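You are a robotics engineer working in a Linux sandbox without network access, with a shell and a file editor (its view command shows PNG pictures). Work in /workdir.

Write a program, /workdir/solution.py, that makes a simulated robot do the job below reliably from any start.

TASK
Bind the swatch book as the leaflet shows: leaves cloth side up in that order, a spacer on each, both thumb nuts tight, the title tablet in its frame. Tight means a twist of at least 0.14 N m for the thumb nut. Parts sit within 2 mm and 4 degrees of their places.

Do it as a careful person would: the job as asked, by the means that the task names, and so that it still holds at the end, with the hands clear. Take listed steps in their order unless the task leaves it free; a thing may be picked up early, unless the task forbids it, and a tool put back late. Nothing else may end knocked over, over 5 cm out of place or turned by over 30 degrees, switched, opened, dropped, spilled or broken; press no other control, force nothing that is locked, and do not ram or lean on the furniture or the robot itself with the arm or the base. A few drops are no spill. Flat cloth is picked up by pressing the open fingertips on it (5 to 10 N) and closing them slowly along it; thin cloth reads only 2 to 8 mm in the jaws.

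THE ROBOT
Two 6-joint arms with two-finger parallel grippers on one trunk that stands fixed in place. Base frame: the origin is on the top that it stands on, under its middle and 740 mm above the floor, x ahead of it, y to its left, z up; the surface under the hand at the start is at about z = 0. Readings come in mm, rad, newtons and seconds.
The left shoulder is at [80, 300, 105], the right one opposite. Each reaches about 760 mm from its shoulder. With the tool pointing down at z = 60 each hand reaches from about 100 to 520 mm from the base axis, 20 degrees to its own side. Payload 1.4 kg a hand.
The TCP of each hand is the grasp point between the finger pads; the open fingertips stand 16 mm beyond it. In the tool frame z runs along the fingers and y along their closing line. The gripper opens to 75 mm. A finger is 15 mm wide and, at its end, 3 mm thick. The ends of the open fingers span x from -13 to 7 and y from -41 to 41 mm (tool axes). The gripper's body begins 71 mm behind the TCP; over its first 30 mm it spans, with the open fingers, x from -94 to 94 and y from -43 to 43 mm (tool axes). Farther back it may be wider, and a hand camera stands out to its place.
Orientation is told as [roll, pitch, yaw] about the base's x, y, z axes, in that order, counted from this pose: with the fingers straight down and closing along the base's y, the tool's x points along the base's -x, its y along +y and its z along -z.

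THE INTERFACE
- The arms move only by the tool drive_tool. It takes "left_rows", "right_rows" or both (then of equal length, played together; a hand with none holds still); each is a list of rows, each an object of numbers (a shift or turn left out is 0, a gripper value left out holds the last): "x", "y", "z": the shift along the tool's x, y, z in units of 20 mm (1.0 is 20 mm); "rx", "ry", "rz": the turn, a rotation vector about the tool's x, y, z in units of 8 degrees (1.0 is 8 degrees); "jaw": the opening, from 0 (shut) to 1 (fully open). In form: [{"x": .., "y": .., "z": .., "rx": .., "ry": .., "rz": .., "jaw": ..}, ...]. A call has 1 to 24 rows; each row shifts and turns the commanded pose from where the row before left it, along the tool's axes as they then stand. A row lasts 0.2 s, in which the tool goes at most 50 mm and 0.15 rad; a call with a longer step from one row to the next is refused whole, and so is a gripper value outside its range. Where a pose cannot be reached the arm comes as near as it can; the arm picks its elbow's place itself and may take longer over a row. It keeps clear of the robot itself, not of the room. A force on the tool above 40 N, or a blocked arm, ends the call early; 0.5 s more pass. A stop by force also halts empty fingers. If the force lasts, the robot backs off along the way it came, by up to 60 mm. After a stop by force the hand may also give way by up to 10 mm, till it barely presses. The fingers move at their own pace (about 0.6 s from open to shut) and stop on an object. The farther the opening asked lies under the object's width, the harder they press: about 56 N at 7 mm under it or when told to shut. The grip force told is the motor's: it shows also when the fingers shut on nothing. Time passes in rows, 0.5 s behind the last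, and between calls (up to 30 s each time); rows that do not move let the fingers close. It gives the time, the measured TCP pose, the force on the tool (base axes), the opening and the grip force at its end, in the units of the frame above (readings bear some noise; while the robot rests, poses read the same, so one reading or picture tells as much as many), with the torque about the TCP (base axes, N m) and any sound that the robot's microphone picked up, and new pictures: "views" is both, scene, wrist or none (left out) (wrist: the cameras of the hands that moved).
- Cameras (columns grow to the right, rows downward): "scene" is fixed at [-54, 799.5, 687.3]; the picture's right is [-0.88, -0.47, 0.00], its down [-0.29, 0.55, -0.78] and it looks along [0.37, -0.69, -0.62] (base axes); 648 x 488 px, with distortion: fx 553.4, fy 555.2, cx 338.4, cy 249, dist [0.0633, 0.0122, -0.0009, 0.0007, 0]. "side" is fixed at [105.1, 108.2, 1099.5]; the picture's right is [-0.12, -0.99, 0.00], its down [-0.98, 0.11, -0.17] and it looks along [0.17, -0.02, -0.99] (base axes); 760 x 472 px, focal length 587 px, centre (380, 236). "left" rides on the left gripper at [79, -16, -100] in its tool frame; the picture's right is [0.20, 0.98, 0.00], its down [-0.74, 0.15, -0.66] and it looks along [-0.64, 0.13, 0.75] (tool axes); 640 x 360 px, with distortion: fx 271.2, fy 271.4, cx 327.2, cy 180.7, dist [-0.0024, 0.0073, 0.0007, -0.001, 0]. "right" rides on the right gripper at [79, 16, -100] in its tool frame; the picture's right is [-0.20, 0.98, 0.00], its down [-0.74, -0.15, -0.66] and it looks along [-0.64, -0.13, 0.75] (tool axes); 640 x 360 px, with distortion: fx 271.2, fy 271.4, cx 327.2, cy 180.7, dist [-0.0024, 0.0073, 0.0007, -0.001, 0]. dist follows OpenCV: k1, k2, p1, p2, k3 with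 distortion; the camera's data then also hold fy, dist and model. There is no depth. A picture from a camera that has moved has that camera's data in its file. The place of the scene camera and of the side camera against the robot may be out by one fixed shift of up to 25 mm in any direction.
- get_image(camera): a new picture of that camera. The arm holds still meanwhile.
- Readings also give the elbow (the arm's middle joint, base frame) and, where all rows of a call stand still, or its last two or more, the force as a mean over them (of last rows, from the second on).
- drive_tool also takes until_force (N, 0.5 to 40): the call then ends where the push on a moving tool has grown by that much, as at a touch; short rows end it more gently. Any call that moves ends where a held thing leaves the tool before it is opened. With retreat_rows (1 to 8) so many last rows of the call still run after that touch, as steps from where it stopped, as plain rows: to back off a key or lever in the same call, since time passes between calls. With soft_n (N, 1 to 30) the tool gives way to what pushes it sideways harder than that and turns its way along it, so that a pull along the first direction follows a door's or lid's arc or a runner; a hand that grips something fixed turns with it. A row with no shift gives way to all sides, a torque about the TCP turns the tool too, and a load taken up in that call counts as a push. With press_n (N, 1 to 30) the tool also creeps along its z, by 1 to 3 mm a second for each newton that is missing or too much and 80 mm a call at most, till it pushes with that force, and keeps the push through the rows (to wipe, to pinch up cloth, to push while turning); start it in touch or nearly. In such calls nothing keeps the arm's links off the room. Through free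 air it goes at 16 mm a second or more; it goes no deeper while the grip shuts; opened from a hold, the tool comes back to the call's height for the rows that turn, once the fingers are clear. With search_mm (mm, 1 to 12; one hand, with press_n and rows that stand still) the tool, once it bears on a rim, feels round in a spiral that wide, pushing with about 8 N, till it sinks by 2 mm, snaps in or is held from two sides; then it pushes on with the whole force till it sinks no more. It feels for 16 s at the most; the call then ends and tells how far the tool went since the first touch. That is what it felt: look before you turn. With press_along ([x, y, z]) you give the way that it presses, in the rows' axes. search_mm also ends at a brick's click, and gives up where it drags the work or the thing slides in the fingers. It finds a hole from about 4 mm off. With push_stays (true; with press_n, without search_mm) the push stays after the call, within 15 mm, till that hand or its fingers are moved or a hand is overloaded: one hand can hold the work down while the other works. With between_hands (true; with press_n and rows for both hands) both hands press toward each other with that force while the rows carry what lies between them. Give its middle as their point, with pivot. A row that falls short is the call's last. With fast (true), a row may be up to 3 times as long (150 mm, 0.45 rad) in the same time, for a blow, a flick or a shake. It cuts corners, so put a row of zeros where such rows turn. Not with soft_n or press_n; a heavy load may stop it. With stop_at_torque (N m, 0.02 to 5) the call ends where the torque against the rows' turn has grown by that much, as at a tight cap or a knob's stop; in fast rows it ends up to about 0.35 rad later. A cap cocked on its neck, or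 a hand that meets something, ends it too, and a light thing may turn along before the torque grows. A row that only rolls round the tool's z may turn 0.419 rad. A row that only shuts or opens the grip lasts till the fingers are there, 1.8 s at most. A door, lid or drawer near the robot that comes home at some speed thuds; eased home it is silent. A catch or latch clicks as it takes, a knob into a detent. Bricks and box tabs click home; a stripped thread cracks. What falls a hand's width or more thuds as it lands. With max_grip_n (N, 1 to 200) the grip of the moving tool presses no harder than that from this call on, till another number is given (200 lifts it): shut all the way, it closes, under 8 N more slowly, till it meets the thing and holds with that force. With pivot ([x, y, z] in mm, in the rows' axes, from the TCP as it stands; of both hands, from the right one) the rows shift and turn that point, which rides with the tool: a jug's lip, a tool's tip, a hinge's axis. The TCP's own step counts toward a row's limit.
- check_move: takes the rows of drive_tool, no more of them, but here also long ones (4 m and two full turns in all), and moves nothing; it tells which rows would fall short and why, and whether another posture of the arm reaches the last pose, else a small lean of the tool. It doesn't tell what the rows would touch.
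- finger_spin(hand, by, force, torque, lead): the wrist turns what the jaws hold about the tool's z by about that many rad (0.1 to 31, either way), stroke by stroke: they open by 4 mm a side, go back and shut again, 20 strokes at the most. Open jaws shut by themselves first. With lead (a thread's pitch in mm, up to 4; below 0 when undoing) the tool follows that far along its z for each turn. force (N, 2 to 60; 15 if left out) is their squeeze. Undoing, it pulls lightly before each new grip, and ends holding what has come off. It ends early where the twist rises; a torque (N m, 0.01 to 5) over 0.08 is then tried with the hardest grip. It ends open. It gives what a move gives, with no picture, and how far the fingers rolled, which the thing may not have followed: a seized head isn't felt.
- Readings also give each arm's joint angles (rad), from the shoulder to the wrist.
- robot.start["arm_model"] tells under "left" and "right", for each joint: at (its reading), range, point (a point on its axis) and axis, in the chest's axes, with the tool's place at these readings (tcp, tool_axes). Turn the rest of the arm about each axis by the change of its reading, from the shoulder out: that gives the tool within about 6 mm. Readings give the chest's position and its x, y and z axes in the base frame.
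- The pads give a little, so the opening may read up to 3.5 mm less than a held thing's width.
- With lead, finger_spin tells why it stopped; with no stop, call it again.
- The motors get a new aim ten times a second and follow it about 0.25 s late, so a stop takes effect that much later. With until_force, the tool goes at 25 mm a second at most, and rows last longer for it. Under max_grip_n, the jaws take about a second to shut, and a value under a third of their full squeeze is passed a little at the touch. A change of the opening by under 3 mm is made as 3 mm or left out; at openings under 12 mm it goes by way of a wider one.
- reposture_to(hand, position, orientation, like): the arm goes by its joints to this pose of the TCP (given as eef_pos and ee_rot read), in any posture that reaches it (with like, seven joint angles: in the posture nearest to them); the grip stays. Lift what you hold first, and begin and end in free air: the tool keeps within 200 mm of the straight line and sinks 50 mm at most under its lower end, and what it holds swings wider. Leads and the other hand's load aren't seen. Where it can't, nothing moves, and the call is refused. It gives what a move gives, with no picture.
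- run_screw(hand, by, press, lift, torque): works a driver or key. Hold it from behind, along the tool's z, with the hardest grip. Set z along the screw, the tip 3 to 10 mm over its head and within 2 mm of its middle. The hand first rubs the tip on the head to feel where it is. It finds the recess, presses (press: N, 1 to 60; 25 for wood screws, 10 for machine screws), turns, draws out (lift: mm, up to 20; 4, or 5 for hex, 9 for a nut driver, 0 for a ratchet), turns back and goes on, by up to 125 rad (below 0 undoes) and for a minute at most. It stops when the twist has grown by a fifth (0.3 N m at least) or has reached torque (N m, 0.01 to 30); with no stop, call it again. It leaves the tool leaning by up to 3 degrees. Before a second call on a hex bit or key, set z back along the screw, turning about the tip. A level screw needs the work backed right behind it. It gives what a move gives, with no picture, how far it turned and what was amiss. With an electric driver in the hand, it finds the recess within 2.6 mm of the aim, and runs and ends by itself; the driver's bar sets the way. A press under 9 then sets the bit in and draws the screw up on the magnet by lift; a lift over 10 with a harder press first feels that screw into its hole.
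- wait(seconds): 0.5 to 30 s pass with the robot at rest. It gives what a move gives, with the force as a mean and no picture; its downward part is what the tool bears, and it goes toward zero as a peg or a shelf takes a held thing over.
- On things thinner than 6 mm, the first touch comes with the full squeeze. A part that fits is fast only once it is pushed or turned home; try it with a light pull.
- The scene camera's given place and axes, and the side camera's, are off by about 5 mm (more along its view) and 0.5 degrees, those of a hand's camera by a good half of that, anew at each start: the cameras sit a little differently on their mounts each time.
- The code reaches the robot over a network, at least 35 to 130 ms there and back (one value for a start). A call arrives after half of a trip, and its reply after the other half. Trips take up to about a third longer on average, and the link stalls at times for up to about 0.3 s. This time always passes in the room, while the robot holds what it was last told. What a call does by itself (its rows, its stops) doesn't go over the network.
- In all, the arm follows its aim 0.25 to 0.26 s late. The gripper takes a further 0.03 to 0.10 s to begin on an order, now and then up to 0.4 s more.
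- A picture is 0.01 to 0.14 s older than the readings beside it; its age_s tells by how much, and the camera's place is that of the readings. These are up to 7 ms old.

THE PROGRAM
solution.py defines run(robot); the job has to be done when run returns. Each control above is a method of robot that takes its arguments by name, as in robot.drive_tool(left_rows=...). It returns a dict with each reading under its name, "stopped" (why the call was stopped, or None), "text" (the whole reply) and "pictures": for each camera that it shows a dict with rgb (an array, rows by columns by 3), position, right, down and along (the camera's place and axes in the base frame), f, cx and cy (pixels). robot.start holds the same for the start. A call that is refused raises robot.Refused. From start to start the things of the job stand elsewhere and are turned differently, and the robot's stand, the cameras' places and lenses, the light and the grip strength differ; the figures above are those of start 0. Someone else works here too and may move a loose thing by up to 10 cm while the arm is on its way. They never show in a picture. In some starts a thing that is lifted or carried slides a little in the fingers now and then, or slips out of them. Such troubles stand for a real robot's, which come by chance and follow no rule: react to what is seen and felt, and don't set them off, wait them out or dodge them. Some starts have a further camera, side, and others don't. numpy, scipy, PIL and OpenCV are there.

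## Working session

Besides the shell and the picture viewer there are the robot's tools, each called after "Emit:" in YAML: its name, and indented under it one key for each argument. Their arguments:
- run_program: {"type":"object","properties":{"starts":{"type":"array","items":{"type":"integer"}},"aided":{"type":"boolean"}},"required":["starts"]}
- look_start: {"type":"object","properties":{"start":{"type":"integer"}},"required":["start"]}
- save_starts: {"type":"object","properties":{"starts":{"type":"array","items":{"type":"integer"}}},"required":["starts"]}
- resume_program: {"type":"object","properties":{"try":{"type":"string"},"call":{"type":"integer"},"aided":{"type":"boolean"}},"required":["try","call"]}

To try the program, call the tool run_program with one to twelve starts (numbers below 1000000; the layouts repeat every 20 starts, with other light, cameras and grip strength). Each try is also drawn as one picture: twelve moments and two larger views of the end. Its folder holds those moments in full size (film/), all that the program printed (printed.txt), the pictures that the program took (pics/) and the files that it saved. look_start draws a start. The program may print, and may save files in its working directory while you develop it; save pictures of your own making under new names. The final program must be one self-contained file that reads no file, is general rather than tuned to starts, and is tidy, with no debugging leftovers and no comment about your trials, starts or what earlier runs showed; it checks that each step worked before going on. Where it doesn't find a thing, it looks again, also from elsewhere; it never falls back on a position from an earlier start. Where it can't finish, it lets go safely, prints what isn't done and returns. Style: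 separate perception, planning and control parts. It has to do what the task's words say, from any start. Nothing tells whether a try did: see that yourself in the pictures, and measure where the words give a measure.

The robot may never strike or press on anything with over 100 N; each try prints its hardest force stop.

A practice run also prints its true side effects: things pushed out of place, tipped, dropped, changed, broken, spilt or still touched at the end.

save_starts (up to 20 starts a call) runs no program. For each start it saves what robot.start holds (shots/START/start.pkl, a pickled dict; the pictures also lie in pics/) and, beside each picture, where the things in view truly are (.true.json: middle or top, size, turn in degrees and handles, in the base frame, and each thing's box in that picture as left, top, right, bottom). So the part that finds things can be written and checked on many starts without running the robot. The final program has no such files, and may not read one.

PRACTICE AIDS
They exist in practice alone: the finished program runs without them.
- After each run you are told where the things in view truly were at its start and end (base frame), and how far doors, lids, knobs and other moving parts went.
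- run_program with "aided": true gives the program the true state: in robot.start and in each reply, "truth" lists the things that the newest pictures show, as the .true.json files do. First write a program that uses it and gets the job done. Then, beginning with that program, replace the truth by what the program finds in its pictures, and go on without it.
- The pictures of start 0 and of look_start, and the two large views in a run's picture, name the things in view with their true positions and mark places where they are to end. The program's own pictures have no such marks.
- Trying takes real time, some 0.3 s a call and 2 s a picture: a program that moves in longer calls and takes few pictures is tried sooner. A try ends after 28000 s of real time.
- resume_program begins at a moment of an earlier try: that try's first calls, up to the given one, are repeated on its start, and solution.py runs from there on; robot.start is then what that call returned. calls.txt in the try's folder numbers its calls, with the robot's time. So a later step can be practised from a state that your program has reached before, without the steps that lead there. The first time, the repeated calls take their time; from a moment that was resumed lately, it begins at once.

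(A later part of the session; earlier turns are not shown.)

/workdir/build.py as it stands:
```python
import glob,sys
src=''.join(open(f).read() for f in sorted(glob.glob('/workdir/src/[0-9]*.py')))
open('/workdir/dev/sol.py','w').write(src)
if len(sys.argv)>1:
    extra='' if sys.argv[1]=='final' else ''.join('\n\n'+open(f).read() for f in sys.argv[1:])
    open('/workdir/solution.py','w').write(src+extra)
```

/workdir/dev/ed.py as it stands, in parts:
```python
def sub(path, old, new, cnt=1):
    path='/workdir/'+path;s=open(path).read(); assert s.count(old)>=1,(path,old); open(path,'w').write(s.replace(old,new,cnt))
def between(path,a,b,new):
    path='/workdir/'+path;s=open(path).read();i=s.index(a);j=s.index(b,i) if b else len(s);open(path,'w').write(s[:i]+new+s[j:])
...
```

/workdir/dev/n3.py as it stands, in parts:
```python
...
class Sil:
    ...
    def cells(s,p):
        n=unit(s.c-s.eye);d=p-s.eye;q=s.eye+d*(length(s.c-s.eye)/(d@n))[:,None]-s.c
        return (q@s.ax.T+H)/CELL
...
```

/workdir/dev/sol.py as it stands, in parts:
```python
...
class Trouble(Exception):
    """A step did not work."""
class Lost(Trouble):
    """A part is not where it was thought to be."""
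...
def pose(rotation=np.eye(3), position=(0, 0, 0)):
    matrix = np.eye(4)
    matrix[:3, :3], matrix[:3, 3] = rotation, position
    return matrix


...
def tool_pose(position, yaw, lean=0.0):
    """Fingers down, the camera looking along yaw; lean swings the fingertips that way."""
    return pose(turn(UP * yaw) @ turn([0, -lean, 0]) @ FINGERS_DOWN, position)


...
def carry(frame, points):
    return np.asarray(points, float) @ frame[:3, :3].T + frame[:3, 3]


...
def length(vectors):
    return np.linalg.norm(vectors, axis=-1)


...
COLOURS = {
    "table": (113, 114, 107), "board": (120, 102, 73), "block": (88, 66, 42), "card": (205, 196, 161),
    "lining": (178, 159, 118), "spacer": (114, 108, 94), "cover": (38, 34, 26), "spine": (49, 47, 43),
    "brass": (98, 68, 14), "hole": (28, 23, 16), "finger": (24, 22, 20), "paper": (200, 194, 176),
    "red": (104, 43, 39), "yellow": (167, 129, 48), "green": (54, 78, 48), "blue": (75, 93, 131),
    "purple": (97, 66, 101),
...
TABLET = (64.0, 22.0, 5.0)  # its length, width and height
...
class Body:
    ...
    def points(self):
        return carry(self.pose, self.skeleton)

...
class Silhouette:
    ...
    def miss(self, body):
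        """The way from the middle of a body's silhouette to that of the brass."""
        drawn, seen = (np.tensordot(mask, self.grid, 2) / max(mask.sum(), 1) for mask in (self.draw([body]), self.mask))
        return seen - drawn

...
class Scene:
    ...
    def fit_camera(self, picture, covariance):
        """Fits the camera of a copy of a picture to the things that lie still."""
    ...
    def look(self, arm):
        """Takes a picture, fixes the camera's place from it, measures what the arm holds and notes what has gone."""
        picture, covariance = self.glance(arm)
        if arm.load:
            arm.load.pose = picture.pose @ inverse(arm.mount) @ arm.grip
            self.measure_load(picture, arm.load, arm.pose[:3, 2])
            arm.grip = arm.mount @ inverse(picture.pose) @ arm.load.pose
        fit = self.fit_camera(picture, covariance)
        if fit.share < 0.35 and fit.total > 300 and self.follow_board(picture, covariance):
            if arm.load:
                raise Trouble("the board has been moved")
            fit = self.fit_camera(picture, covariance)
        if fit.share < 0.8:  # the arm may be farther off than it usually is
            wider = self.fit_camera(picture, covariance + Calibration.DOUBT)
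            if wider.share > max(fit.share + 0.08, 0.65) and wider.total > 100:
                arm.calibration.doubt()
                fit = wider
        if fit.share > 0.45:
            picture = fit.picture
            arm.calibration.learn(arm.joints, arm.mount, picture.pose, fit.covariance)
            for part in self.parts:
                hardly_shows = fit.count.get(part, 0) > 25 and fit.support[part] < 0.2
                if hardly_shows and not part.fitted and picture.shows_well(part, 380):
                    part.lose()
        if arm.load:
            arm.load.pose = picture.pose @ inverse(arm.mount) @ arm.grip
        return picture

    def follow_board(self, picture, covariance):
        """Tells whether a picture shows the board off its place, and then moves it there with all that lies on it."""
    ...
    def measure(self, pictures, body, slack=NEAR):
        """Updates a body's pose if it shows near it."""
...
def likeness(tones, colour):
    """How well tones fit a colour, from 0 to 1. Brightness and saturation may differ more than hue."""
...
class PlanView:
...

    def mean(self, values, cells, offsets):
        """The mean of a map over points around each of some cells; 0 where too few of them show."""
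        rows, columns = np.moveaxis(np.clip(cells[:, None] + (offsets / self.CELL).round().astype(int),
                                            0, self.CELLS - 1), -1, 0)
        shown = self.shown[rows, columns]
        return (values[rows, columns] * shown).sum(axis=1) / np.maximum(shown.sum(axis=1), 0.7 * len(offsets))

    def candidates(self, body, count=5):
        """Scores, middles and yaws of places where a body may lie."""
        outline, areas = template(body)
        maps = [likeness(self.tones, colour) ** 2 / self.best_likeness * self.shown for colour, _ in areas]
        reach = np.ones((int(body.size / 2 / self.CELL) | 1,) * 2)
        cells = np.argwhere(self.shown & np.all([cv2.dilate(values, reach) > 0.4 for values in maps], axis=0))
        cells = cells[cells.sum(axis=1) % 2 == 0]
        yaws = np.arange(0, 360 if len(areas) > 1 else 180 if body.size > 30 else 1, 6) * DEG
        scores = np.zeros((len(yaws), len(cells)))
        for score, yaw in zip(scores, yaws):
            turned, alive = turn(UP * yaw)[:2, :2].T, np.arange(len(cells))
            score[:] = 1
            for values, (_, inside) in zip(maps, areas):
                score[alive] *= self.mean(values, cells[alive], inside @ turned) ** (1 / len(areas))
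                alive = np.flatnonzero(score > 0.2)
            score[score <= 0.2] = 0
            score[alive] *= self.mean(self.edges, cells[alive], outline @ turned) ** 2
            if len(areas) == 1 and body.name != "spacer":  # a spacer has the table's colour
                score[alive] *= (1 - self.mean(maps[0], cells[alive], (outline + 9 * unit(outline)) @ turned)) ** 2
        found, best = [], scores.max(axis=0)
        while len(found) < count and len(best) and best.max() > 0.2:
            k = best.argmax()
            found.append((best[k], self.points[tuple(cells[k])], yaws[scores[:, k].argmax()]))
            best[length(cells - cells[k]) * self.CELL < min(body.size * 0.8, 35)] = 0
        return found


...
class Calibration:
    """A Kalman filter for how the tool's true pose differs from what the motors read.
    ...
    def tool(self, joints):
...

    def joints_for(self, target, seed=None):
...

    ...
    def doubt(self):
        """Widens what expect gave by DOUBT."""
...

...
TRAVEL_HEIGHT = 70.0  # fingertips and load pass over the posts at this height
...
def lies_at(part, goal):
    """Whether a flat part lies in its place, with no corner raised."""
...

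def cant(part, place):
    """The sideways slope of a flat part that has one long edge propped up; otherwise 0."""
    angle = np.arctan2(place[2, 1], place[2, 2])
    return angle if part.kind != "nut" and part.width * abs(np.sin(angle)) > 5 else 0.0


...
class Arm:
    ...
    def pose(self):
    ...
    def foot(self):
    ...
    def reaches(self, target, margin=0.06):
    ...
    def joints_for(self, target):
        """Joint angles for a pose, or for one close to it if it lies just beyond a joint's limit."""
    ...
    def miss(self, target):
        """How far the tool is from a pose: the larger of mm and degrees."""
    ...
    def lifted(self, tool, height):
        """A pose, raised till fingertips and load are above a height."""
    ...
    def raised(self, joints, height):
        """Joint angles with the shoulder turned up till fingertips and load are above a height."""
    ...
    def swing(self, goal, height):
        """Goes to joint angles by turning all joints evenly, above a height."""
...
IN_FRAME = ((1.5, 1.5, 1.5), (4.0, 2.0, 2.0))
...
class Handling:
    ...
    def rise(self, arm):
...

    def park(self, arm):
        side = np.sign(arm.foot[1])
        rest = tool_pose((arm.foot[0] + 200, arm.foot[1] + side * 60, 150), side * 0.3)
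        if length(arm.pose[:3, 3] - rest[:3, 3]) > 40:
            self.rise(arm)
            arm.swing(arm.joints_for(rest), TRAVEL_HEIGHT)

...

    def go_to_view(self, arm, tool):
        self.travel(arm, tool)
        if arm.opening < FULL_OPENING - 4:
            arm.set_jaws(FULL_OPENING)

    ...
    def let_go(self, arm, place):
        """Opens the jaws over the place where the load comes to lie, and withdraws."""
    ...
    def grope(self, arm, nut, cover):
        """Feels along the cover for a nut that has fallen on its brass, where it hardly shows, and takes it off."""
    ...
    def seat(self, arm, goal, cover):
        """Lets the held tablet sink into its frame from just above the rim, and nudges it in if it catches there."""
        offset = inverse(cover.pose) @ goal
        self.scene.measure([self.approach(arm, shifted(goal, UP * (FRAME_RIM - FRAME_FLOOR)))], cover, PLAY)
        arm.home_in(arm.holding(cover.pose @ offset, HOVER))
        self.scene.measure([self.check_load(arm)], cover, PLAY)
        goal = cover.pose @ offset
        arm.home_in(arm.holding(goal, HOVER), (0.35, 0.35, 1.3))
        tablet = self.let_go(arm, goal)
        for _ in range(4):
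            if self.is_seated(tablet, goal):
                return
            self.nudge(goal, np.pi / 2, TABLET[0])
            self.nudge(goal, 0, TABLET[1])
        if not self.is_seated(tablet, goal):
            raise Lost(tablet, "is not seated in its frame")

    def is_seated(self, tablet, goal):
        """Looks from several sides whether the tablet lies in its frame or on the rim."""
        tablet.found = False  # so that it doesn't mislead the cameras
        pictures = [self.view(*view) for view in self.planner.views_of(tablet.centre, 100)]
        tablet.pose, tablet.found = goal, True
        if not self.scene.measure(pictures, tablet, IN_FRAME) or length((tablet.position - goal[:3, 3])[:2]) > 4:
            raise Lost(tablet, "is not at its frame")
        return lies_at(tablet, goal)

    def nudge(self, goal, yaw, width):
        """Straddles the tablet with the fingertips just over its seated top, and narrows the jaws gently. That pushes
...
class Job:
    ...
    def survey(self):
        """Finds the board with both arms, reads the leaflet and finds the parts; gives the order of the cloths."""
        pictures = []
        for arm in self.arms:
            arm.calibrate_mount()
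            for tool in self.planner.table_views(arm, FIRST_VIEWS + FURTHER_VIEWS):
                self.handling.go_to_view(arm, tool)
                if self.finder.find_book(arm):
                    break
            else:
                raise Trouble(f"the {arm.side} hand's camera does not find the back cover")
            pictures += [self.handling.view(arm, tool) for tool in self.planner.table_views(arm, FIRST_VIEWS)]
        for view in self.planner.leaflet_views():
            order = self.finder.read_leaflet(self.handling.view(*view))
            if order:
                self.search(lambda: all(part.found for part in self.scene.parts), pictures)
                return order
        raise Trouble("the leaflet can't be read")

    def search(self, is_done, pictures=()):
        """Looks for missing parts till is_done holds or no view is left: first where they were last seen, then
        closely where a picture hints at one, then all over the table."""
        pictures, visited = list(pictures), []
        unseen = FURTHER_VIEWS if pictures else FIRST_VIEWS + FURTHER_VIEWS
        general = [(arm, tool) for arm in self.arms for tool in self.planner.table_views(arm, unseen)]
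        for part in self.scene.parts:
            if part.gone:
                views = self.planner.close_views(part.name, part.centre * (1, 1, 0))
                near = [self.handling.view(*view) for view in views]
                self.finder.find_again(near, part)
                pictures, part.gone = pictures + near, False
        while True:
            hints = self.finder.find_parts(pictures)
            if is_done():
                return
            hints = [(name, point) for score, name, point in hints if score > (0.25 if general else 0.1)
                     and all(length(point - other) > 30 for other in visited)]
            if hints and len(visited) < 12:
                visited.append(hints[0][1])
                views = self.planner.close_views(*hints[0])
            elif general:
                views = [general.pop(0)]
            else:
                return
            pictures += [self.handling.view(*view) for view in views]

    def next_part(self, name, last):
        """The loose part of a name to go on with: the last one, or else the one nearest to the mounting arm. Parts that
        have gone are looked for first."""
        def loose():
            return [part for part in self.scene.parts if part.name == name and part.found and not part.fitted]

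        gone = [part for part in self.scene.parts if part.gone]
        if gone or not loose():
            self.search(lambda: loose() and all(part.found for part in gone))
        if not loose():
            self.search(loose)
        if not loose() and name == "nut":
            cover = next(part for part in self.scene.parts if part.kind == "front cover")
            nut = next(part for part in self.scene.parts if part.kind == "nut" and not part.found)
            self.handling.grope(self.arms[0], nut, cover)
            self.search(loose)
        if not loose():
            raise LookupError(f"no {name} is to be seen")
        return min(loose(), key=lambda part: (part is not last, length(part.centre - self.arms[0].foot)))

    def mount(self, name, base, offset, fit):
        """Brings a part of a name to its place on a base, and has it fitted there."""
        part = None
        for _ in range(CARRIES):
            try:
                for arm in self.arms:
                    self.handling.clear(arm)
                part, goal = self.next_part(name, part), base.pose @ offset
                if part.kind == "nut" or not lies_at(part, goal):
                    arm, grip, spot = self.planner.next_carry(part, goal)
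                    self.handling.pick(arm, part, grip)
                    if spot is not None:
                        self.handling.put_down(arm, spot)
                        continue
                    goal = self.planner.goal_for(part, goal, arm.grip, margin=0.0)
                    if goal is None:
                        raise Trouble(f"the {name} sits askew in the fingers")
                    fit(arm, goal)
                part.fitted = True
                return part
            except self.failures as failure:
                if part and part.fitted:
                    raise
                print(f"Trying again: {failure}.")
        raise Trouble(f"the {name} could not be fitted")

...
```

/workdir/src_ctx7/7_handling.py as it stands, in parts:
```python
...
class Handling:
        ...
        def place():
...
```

```bash
cd /workdir && cp -r src src_ctx12 && cat dev/ed.py && cat > dev/e123.py <<'EOF'
from ed import *
# spacer candidates
sub(F,'''    def mean(self, values, cells, offsets):''','''    def map_of(self, colour):
        """How well each cell fits a colour, and better than others."""
        return likeness(self.tones, colour) ** 2 / self.best_likeness * self.shown

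    def mean(self, values, cells, offsets):''')
sub(F,'''        maps = [likeness(self.tones, colour) ** 2 / self.best_likeness * self.shown for colour, _ in areas]
''','''        maps, bare = [self.map_of(colour) for colour, _ in areas], self.map_of(COLOURS["board"])
''')
sub(F,'''            if len(areas) == 1 and body.name != "spacer":  # a spacer has the table's colour
''','''            if body.name == "spacer":  # the table around it may have its colour, but the board can't show through it
                score[alive] *= np.clip(1.6 - 5 * self.mean(bare, cells[alive], inside @ turned), 0, 1)
            elif len(areas) == 1:
''')
# look
sub(S,'''        if fit.share < 0.35 and fit.total > 300 and self.follow_board(picture, covariance):
            if arm.load:
                raise Trouble("the board has been moved")
            fit = self.fit_camera(picture, covariance)
        if fit.share < 0.8:  # the arm may be farther off than it usually is
            wider = self.fit_camera(picture, covariance + Calibration.DOUBT)
            if wider.share > max(fit.share + 0.08, 0.65) and wider.total > 100:
                arm.calibration.doubt()
                fit = wider
''','''        if fit.share < 0.8:  # the arm may be farther off than it usually is
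            wider = self.fit_camera(picture, covariance + Calibration.DOUBT)
            if wider.share > max(fit.share + 0.08, 0.65) and wider.total > 100:
                arm.calibration.doubt()
                fit = wider
        if fit.share < 0.35 and fit.total > 300 and self.follow_board(picture, covariance):
            if arm.load:
                raise Trouble("the board has been moved")
            fit = self.fit_camera(picture, covariance)
''')
# travel
between(H,'    def park(self, arm):','    def go_to_view(','''    def swing_over(self, arm, target):
        """Goes over all that stands on the board to above a pose."""
        self.rise(arm)
        over = arm.lifted(target, TRAVEL_HEIGHT)
        goal = arm.raised(arm.joints_for(over if arm.reaches(over, -0.15) else target), TRAVEL_HEIGHT)
        for _ in range(3):
            if not arm.swing(goal, TRAVEL_HEIGHT):
                break
            if arm.miss(arm.calibration.tool(goal)) < 25:
                return
        raise Trouble(f"the {arm.side} arm did not get to {target[:3, 3].round()}")

    def park(self, arm):
        side = np.sign(arm.foot[1])
        rest = tool_pose((arm.foot[0] + 200, arm.foot[1] + side * 60, 150), side * 0.3)
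        if length(arm.pose[:3, 3] - rest[:3, 3]) > 40:
            self.swing_over(arm, rest)

    def travel(self, arm, target):
        """Goes to above a pose, the other arm out of the way."""
        for other in self.arms:
            if other is not arm:
                self.park(other)
        self.swing_over(arm, target)

''')
# tablet
sub(H,'''        tablet = self.let_go(arm, goal)
        for _ in range(4):
            if self.is_seated(tablet, goal):
                return
            self.nudge(goal, np.pi / 2, TABLET[0])
            self.nudge(goal, 0, TABLET[1])
        if not self.is_seated(tablet, goal):
            raise Lost(tablet, "is not seated in its frame")
''','''        tablet = self.let_go(arm, goal)
        if not self.work_in(tablet, goal):
            raise Lost(tablet, "is not seated in its frame")

    def work_in(self, tablet, goal):
        """Nudges the tablet for as long as it lies on the rim of its frame; tells whether it has dropped in."""
        for _ in range(4):
            if self.is_seated(tablet, goal):
                return True
            self.nudge(goal, np.pi / 2, TABLET[0])
            self.nudge(goal, 0, TABLET[1])
        return self.is_seated(tablet, goal)

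    def is_home(self, part, goal):
        """Whether a part needs no carrying any more, as after a slip right over its goal."""
        if part.kind == "tablet":
            return is_over(part, goal) and self.work_in(part, goal)
        return part.kind != "nut" and lies_at(part, goal)
''')
sub(H,'''        if not self.scene.measure(pictures, tablet, IN_FRAME) or length((tablet.position - goal[:3, 3])[:2]) > 4:
''','''        if not self.scene.measure(pictures, tablet, IN_FRAME) or not is_over(tablet, goal, 6):
''')
sub(H,'is_over(part, goal) and','is_over(part, goal, 4) and')
sub(P,'''def cant(part, place):''','''def is_over(part, goal, tolerance):
    """Whether, seen from above, all of a part lies within a tolerance of its place."""
    return length((part.points() - carry(goal, part.skeleton))[:, :2]).max() < tolerance


def cant(part, place):''')
sub(J,'''                if part.kind == "nut" or not lies_at(part, goal):''','''                if not self.handling.is_home(part, goal):''')
# search
sub(J,'''                self.search(lambda: all(part.found for part in self.scene.parts), pictures)''','''                self.search(pictures)''')
sub(J,'''    def search(self, is_done, pictures=()):
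        """Looks for missing parts till is_done holds or no view is left: first where they were last seen, then''','''    def search(self, pictures=()):
        """Looks for missing parts till all are found or no view is left: first where they were last seen, then''')
sub(J,'''            if is_done():
''','''            if all(part.found for part in self.scene.parts):
''')
between(J,'''        """The loose part of a name to go on with''','''        if not loose():
            raise LookupError''','''        """The loose part of a name to go on with: the last one, or else the one nearest to the mounting arm. All that
        is missing is looked for first, so that nothing gets laid on it."""
        def loose():
            return [part for part in self.scene.parts if part.name == name and part.found and not part.fitted]

        self.search()
        if not loose():
            self.search()
        if not loose() and name == "nut":
            cover = next(part for part in self.scene.parts if part.kind == "front cover")
            nut = next(part for part in self.scene.parts if part.kind == "nut" and not part.found)
            self.handling.grope(self.arms[0], nut, cover)
            self.search()
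''')
EOF
cd dev && python e123.py && cd .. && python build.py dev/logproxy.py && diff -r src_ctx12 src | head -200; cd dev; OMP_NUM_THREADS=1 python z2.py 048_start314 048_start316 046_start300 046_start301 046_start302 046_start303 2>&1 | sed 's/np.float64(\([0-9.]*\))/\1/g' | cut -c1-110
```

```text
def sub(path, old, new, cnt=1):
    path='/workdir/'+path;s=open(path).read(); assert s.count(old)>=1,(path,old); open(path,'w').write(s.replace(old,new,cnt))
def between(path,a,b,new):
    path='/workdir/'+path;s=open(path).read();i=s.index(a);j=s.index(b,i) if b else len(s);open(path,'w').write(s[:i]+new+s[j:])
G,SH,E,S,F,K,P,A,H,J=['src/'+n+'.py' for n in '0_geometry 1_shapes 2_edges 3a_scene 3b_finder 4_kinematics 5_planner 6_arm 7_handling 8_job'.split()]
diff -r src_ctx12/3a_scene.py src/3a_scene.py
97,100d96
<         if fit.share < 0.35 and fit.total > 300 and self.follow_board(picture, covariance):
<             if arm.load:
<                 raise Trouble("the board has been moved")
<             fit = self.fit_camera(picture, covariance)
105a102,105
>         if fit.share < 0.35 and fit.total > 300 and self.follow_board(picture, covariance):
>             if arm.load:
>                 raise Trouble("the board has been moved")
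>             fit = self.fit_camera(picture, covariance)
diff -r src_ctx12/3b_finder.py src/3b_finder.py
65a66,69
>     def map_of(self, colour):
>         """How well each cell fits a colour, and better than others."""
>         return likeness(self.tones, colour) ** 2 / self.best_likeness * self.shown
> 
76c80
<         maps = [likeness(self.tones, colour) ** 2 / self.best_likeness * self.shown for colour, _ in areas]
---
>         maps, bare = [self.map_of(colour) for colour, _ in areas], self.map_of(COLOURS["board"])
90c94,96
<             if len(areas) == 1 and body.name != "spacer":  # a spacer has the table's colour
---
>             if body.name == "spacer":  # the table around it may have its colour, but the board can't show through it
>                 score[alive] *= np.clip(1.6 - 5 * self.mean(bare, cells[alive], inside @ turned), 0, 1)
>             elif len(areas) == 1:
diff -r src_ctx12/5_planner.py src/5_planner.py
47a48,52
> def is_over(part, goal, tolerance):
>     """Whether, seen from above, all of a part lies within a tolerance of its place."""
>     return length((part.points() - carry(goal, part.skeleton))[:, :2]).max() < tolerance
> 
> 
diff -r src_ctx12/7_handling.py src/7_handling.py
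49a50,61
>     def swing_over(self, arm, target):
>         """Goes over all that stands on the board to above a pose."""
>         self.rise(arm)
>         over = arm.lifted(target, TRAVEL_HEIGHT)
>         goal = arm.raised(arm.joints_for(over if arm.reaches(over, -0.15) else target), TRAVEL_HEIGHT)
>         for _ in range(3):
>             if not arm.swing(goal, TRAVEL_HEIGHT):
>                 break
>             if arm.miss(arm.calibration.tool(goal)) < 25:
>                 return
>         raise Trouble(f"the {arm.side} arm did not get to {target[:3, 3].round()}")
> 
54,55c66
<             self.rise(arm)
<             arm.swing(arm.joints_for(rest), TRAVEL_HEIGHT)
---
>             self.swing_over(arm, rest)
58c69
<         """Goes over all that stands on the board to above a pose, the other arm out of the way."""
---
>         """Goes to above a pose, the other arm out of the way."""
62,70c73
<         self.rise(arm)
<         over = arm.lifted(target, TRAVEL_HEIGHT)
<         goal = arm.raised(arm.joints_for(over if arm.reaches(over, -0.15) else target), TRAVEL_HEIGHT)
<         for _ in range(2):
<             if not arm.swing(goal, TRAVEL_HEIGHT):
<                 break
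<             if arm.miss(arm.calibration.tool(goal)) < 25:
<                 return
<         raise Trouble(f"the {arm.side} arm did not get to {target[:3, 3].round()}")
---
>         self.swing_over(arm, target)
282a286,290
>         if not self.work_in(tablet, goal):
>             raise Lost(tablet, "is not seated in its frame")
> 
>     def work_in(self, tablet, goal):
>         """Nudges the tablet for as long as it lies on the rim of its frame; tells whether it has dropped in."""
285c293
<                 return
---
>                 return True
288,289c296,302
<         if not self.is_seated(tablet, goal):
<             raise Lost(tablet, "is not seated in its frame")
---
>         return self.is_seated(tablet, goal)
> 
>     def is_home(self, part, goal):
>         """Whether a part needs no carrying any more, as after a slip right over its goal."""
>         if part.kind == "tablet":
>             return is_over(part, goal, 4) and self.work_in(part, goal)
>         return part.kind != "nut" and lies_at(part, goal)
296c309
<         if not self.scene.measure(pictures, tablet, IN_FRAME) or length((tablet.position - goal[:3, 3])[:2]) > 4:
---
>         if not self.scene.measure(pictures, tablet, IN_FRAME) or not is_over(tablet, goal, 6):
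diff -r src_ctx12/8_job.py src/8_job.py
52c52
<                 self.search(lambda: all(part.found for part in self.scene.parts), pictures)
---
>                 self.search(pictures)
56,57c56,57
<     def search(self, is_done, pictures=()):
<         """Looks for missing parts till is_done holds or no view is left: first where they were last seen, then
---
>     def search(self, pictures=()):
>         """Looks for missing parts till all are found or no view is left: first where they were last seen, then
70c70
<             if is_done():
---
>             if all(part.found for part in self.scene.parts):
84,85c84,85
<         """The loose part of a name to go on with: the last one, or else the one nearest to the mounting arm. Parts that
<         have gone are looked for first."""
---
>         """The loose part of a name to go on with: the last one, or else the one nearest to the mounting arm. All that
>         is missing is looked for first, so that nothing gets laid on it."""
89,91c89
<         gone = [part for part in self.scene.parts if part.gone]
<         if gone or not loose():
<             self.search(lambda: loose() and all(part.found for part in gone))
---
>         self.search()
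93c91
<             self.search(loose)
---
>             self.search()
98c96
<             self.search(loose)
---
>             self.search()
111c109
<                 if part.kind == "nut" or not lies_at(part, goal):
---
>                 if not self.handling.is_home(part, goal):
   spacer [250.1 253.1  14.   88.1] sup [0.89, 0.86] dist [298, 301] scatter 0.3 joint 0.68 need 0.55
   spacer [ 233.7 -285.8   14.    88.2] sup [0.84, 0.79] dist [305, 290] scatter 0.7 joint 0.79 need 0.55
   spacer [ 230.6 -396.    14.    88.5] sup [0.76, 0.64] dist [372, 276] scatter 1.3 joint 0.75 need 0.55
   spacer [253.7 362.4  14.   87.9] sup [1.0, 0.81] dist [279, 355] scatter -0.2 joint 0.89 need 0.55
   tablet [445.   56.2  14.   88.6] sup [0.84, 0.83, 0.77, 0.7, 0.36] dist [423, 346, 383, 421, 421] scatter 0
048_start314 missing ['spacer', 'nut', 'nut']
   spacer [254.2 306.6  14.   89.4] sup [0.91, 0.64] dist [287, 321] scatter -0.3 joint 0.78 need 0.55
   spacer [255.2 416.3  14.   89.6] sup [0.81, 0.52] dist [283, 387] scatter -0.3 joint 0.73 need 0.55
   spacer [ 249.  -233.5   14.    89.6] sup [0.88, 0.63] dist [291, 316] scatter 0.1 joint 0.66 need 0.55
   spacer [253.2 196.3  14.   89.8] sup [0.79, 0.61] dist [280, 330] scatter -0.3 joint 0.73 need 0.55
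   spacer [ 248.2 -343.3   14.    89.8] sup [0.81, 0.78] dist [279, 342] scatter 0.1 joint 0.73 need 0.55
   tablet [453.2 114.4  14.   89.5] sup [0.74, 0.72, 0.69, 0.69] dist [377, 417, 318, 451] scatter -0.1 joint 
048_start316 missing ['nut', 'nut']
   spacer [264.5 363.4  14.   88.9] sup [0.87, 0.61] dist [266, 345] scatter -0.3 joint 0.78 need 0.55
   spacer [262.8 253.1  14.   89.4] sup [0.77, 0.6] dist [286, 293] scatter -0.2 joint 0.74 need 0.55
   spacer [ 255.2 -286.7   14.    89.2] sup [0.96, 0.81] dist [306, 285] scatter 0.3 joint 0.55 need 0.55
   spacer [ 256.2 -177.6   14.    89.4] sup [1.0, 0.61] dist [276, 335] scatter 0.5 joint 0.48 need 0.55
   tablet [462.2 170.3  14.   89.3] sup [0.96, 0.87, 0.75, 0.69] dist [414, 467, 302, 385] scatter -0.2 joint 
046_start300 missing ['spacer', 'nut', 'nut']
   spacer [270.4 375.   14.   86.9] sup [0.93, 0.64] dist [284, 365] scatter -0.1 joint 0.73 need 0.55
   spacer [264.8 265.6  14.   87.3] sup [0.83, 0.71] dist [302, 306] scatter 0.3 joint 0.65 need 0.55
   spacer [ 239.  -274.1   14.    87.3] sup [0.7, 0.69] dist [299, 286] scatter 0.2 joint 0.57 need 0.55
   spacer [ 234.3 -383.5   14.    87.7] sup [0.92, 0.65] dist [266, 362] scatter 0.3 joint 0.72 need 0.55
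   tablet [457.2  65.9  14.   86. ] sup [0.92, 0.7, 0.67, 0.46] dist [422, 384, 428, 344] scatter 0.0 joint 0.
046_start301 missing ['spacer', 'nut', 'nut']
   spacer [255.6 248.   14.   91.1] sup [0.87, 0.74] dist [300, 310] scatter -0.4 joint 0.83 need 0.55
   spacer [254.  358.   14.   90.8] sup [0.92, 0.62] dist [281, 352] scatter -0.2 joint 0.80 need 0.55
   spacer [ 262.  -181.5   14.    90.4] sup [0.94, 0.49] dist [269, 335] scatter 0.5 joint 0.68 need 0.55
   spacer [ 263.5 -291.6   14.    90.7] sup [0.88, 0.6] dist [303, 284] scatter 0.5 joint 0.66 need 0.55
   tablet [457.1 170.3  14.   90.5] sup [0.78, 0.71, 0.71, 0.64] dist [468, 383, 301, 424] scatter -0.3 joint 
046_start302 missing ['spacer', 'nut', 'nut']
   spacer [260.1 317.3  14.   90.6] sup [0.71, 0.61] dist [269, 316] scatter -0.3 joint 0.76 need 0.55
   spacer [ 269.5 -221.9   14.    90.7] sup [0.9, 0.64] dist [300, 330] scatter 0.5 joint 0.62 need 0.55
   spacer [ 271.4 -333.1   14.    91.1] sup [0.86, 0.76] dist [345, 294] scatter 0.3 joint 0.74 need 0.55
   spacer [262.1 206.4  14.   91.1] sup [0.74, 0.47] dist [272, 317] scatter -0.1 joint 0.74 need 0.55
   tablet [464.1 130.1  14.   90.7] sup [0.84, 0.76, 0.62, 0.54] dist [316, 412, 381, 467] scatter 0.4 joint 0
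046_start303 missing ['spacer', 'nut', 'nut']
```

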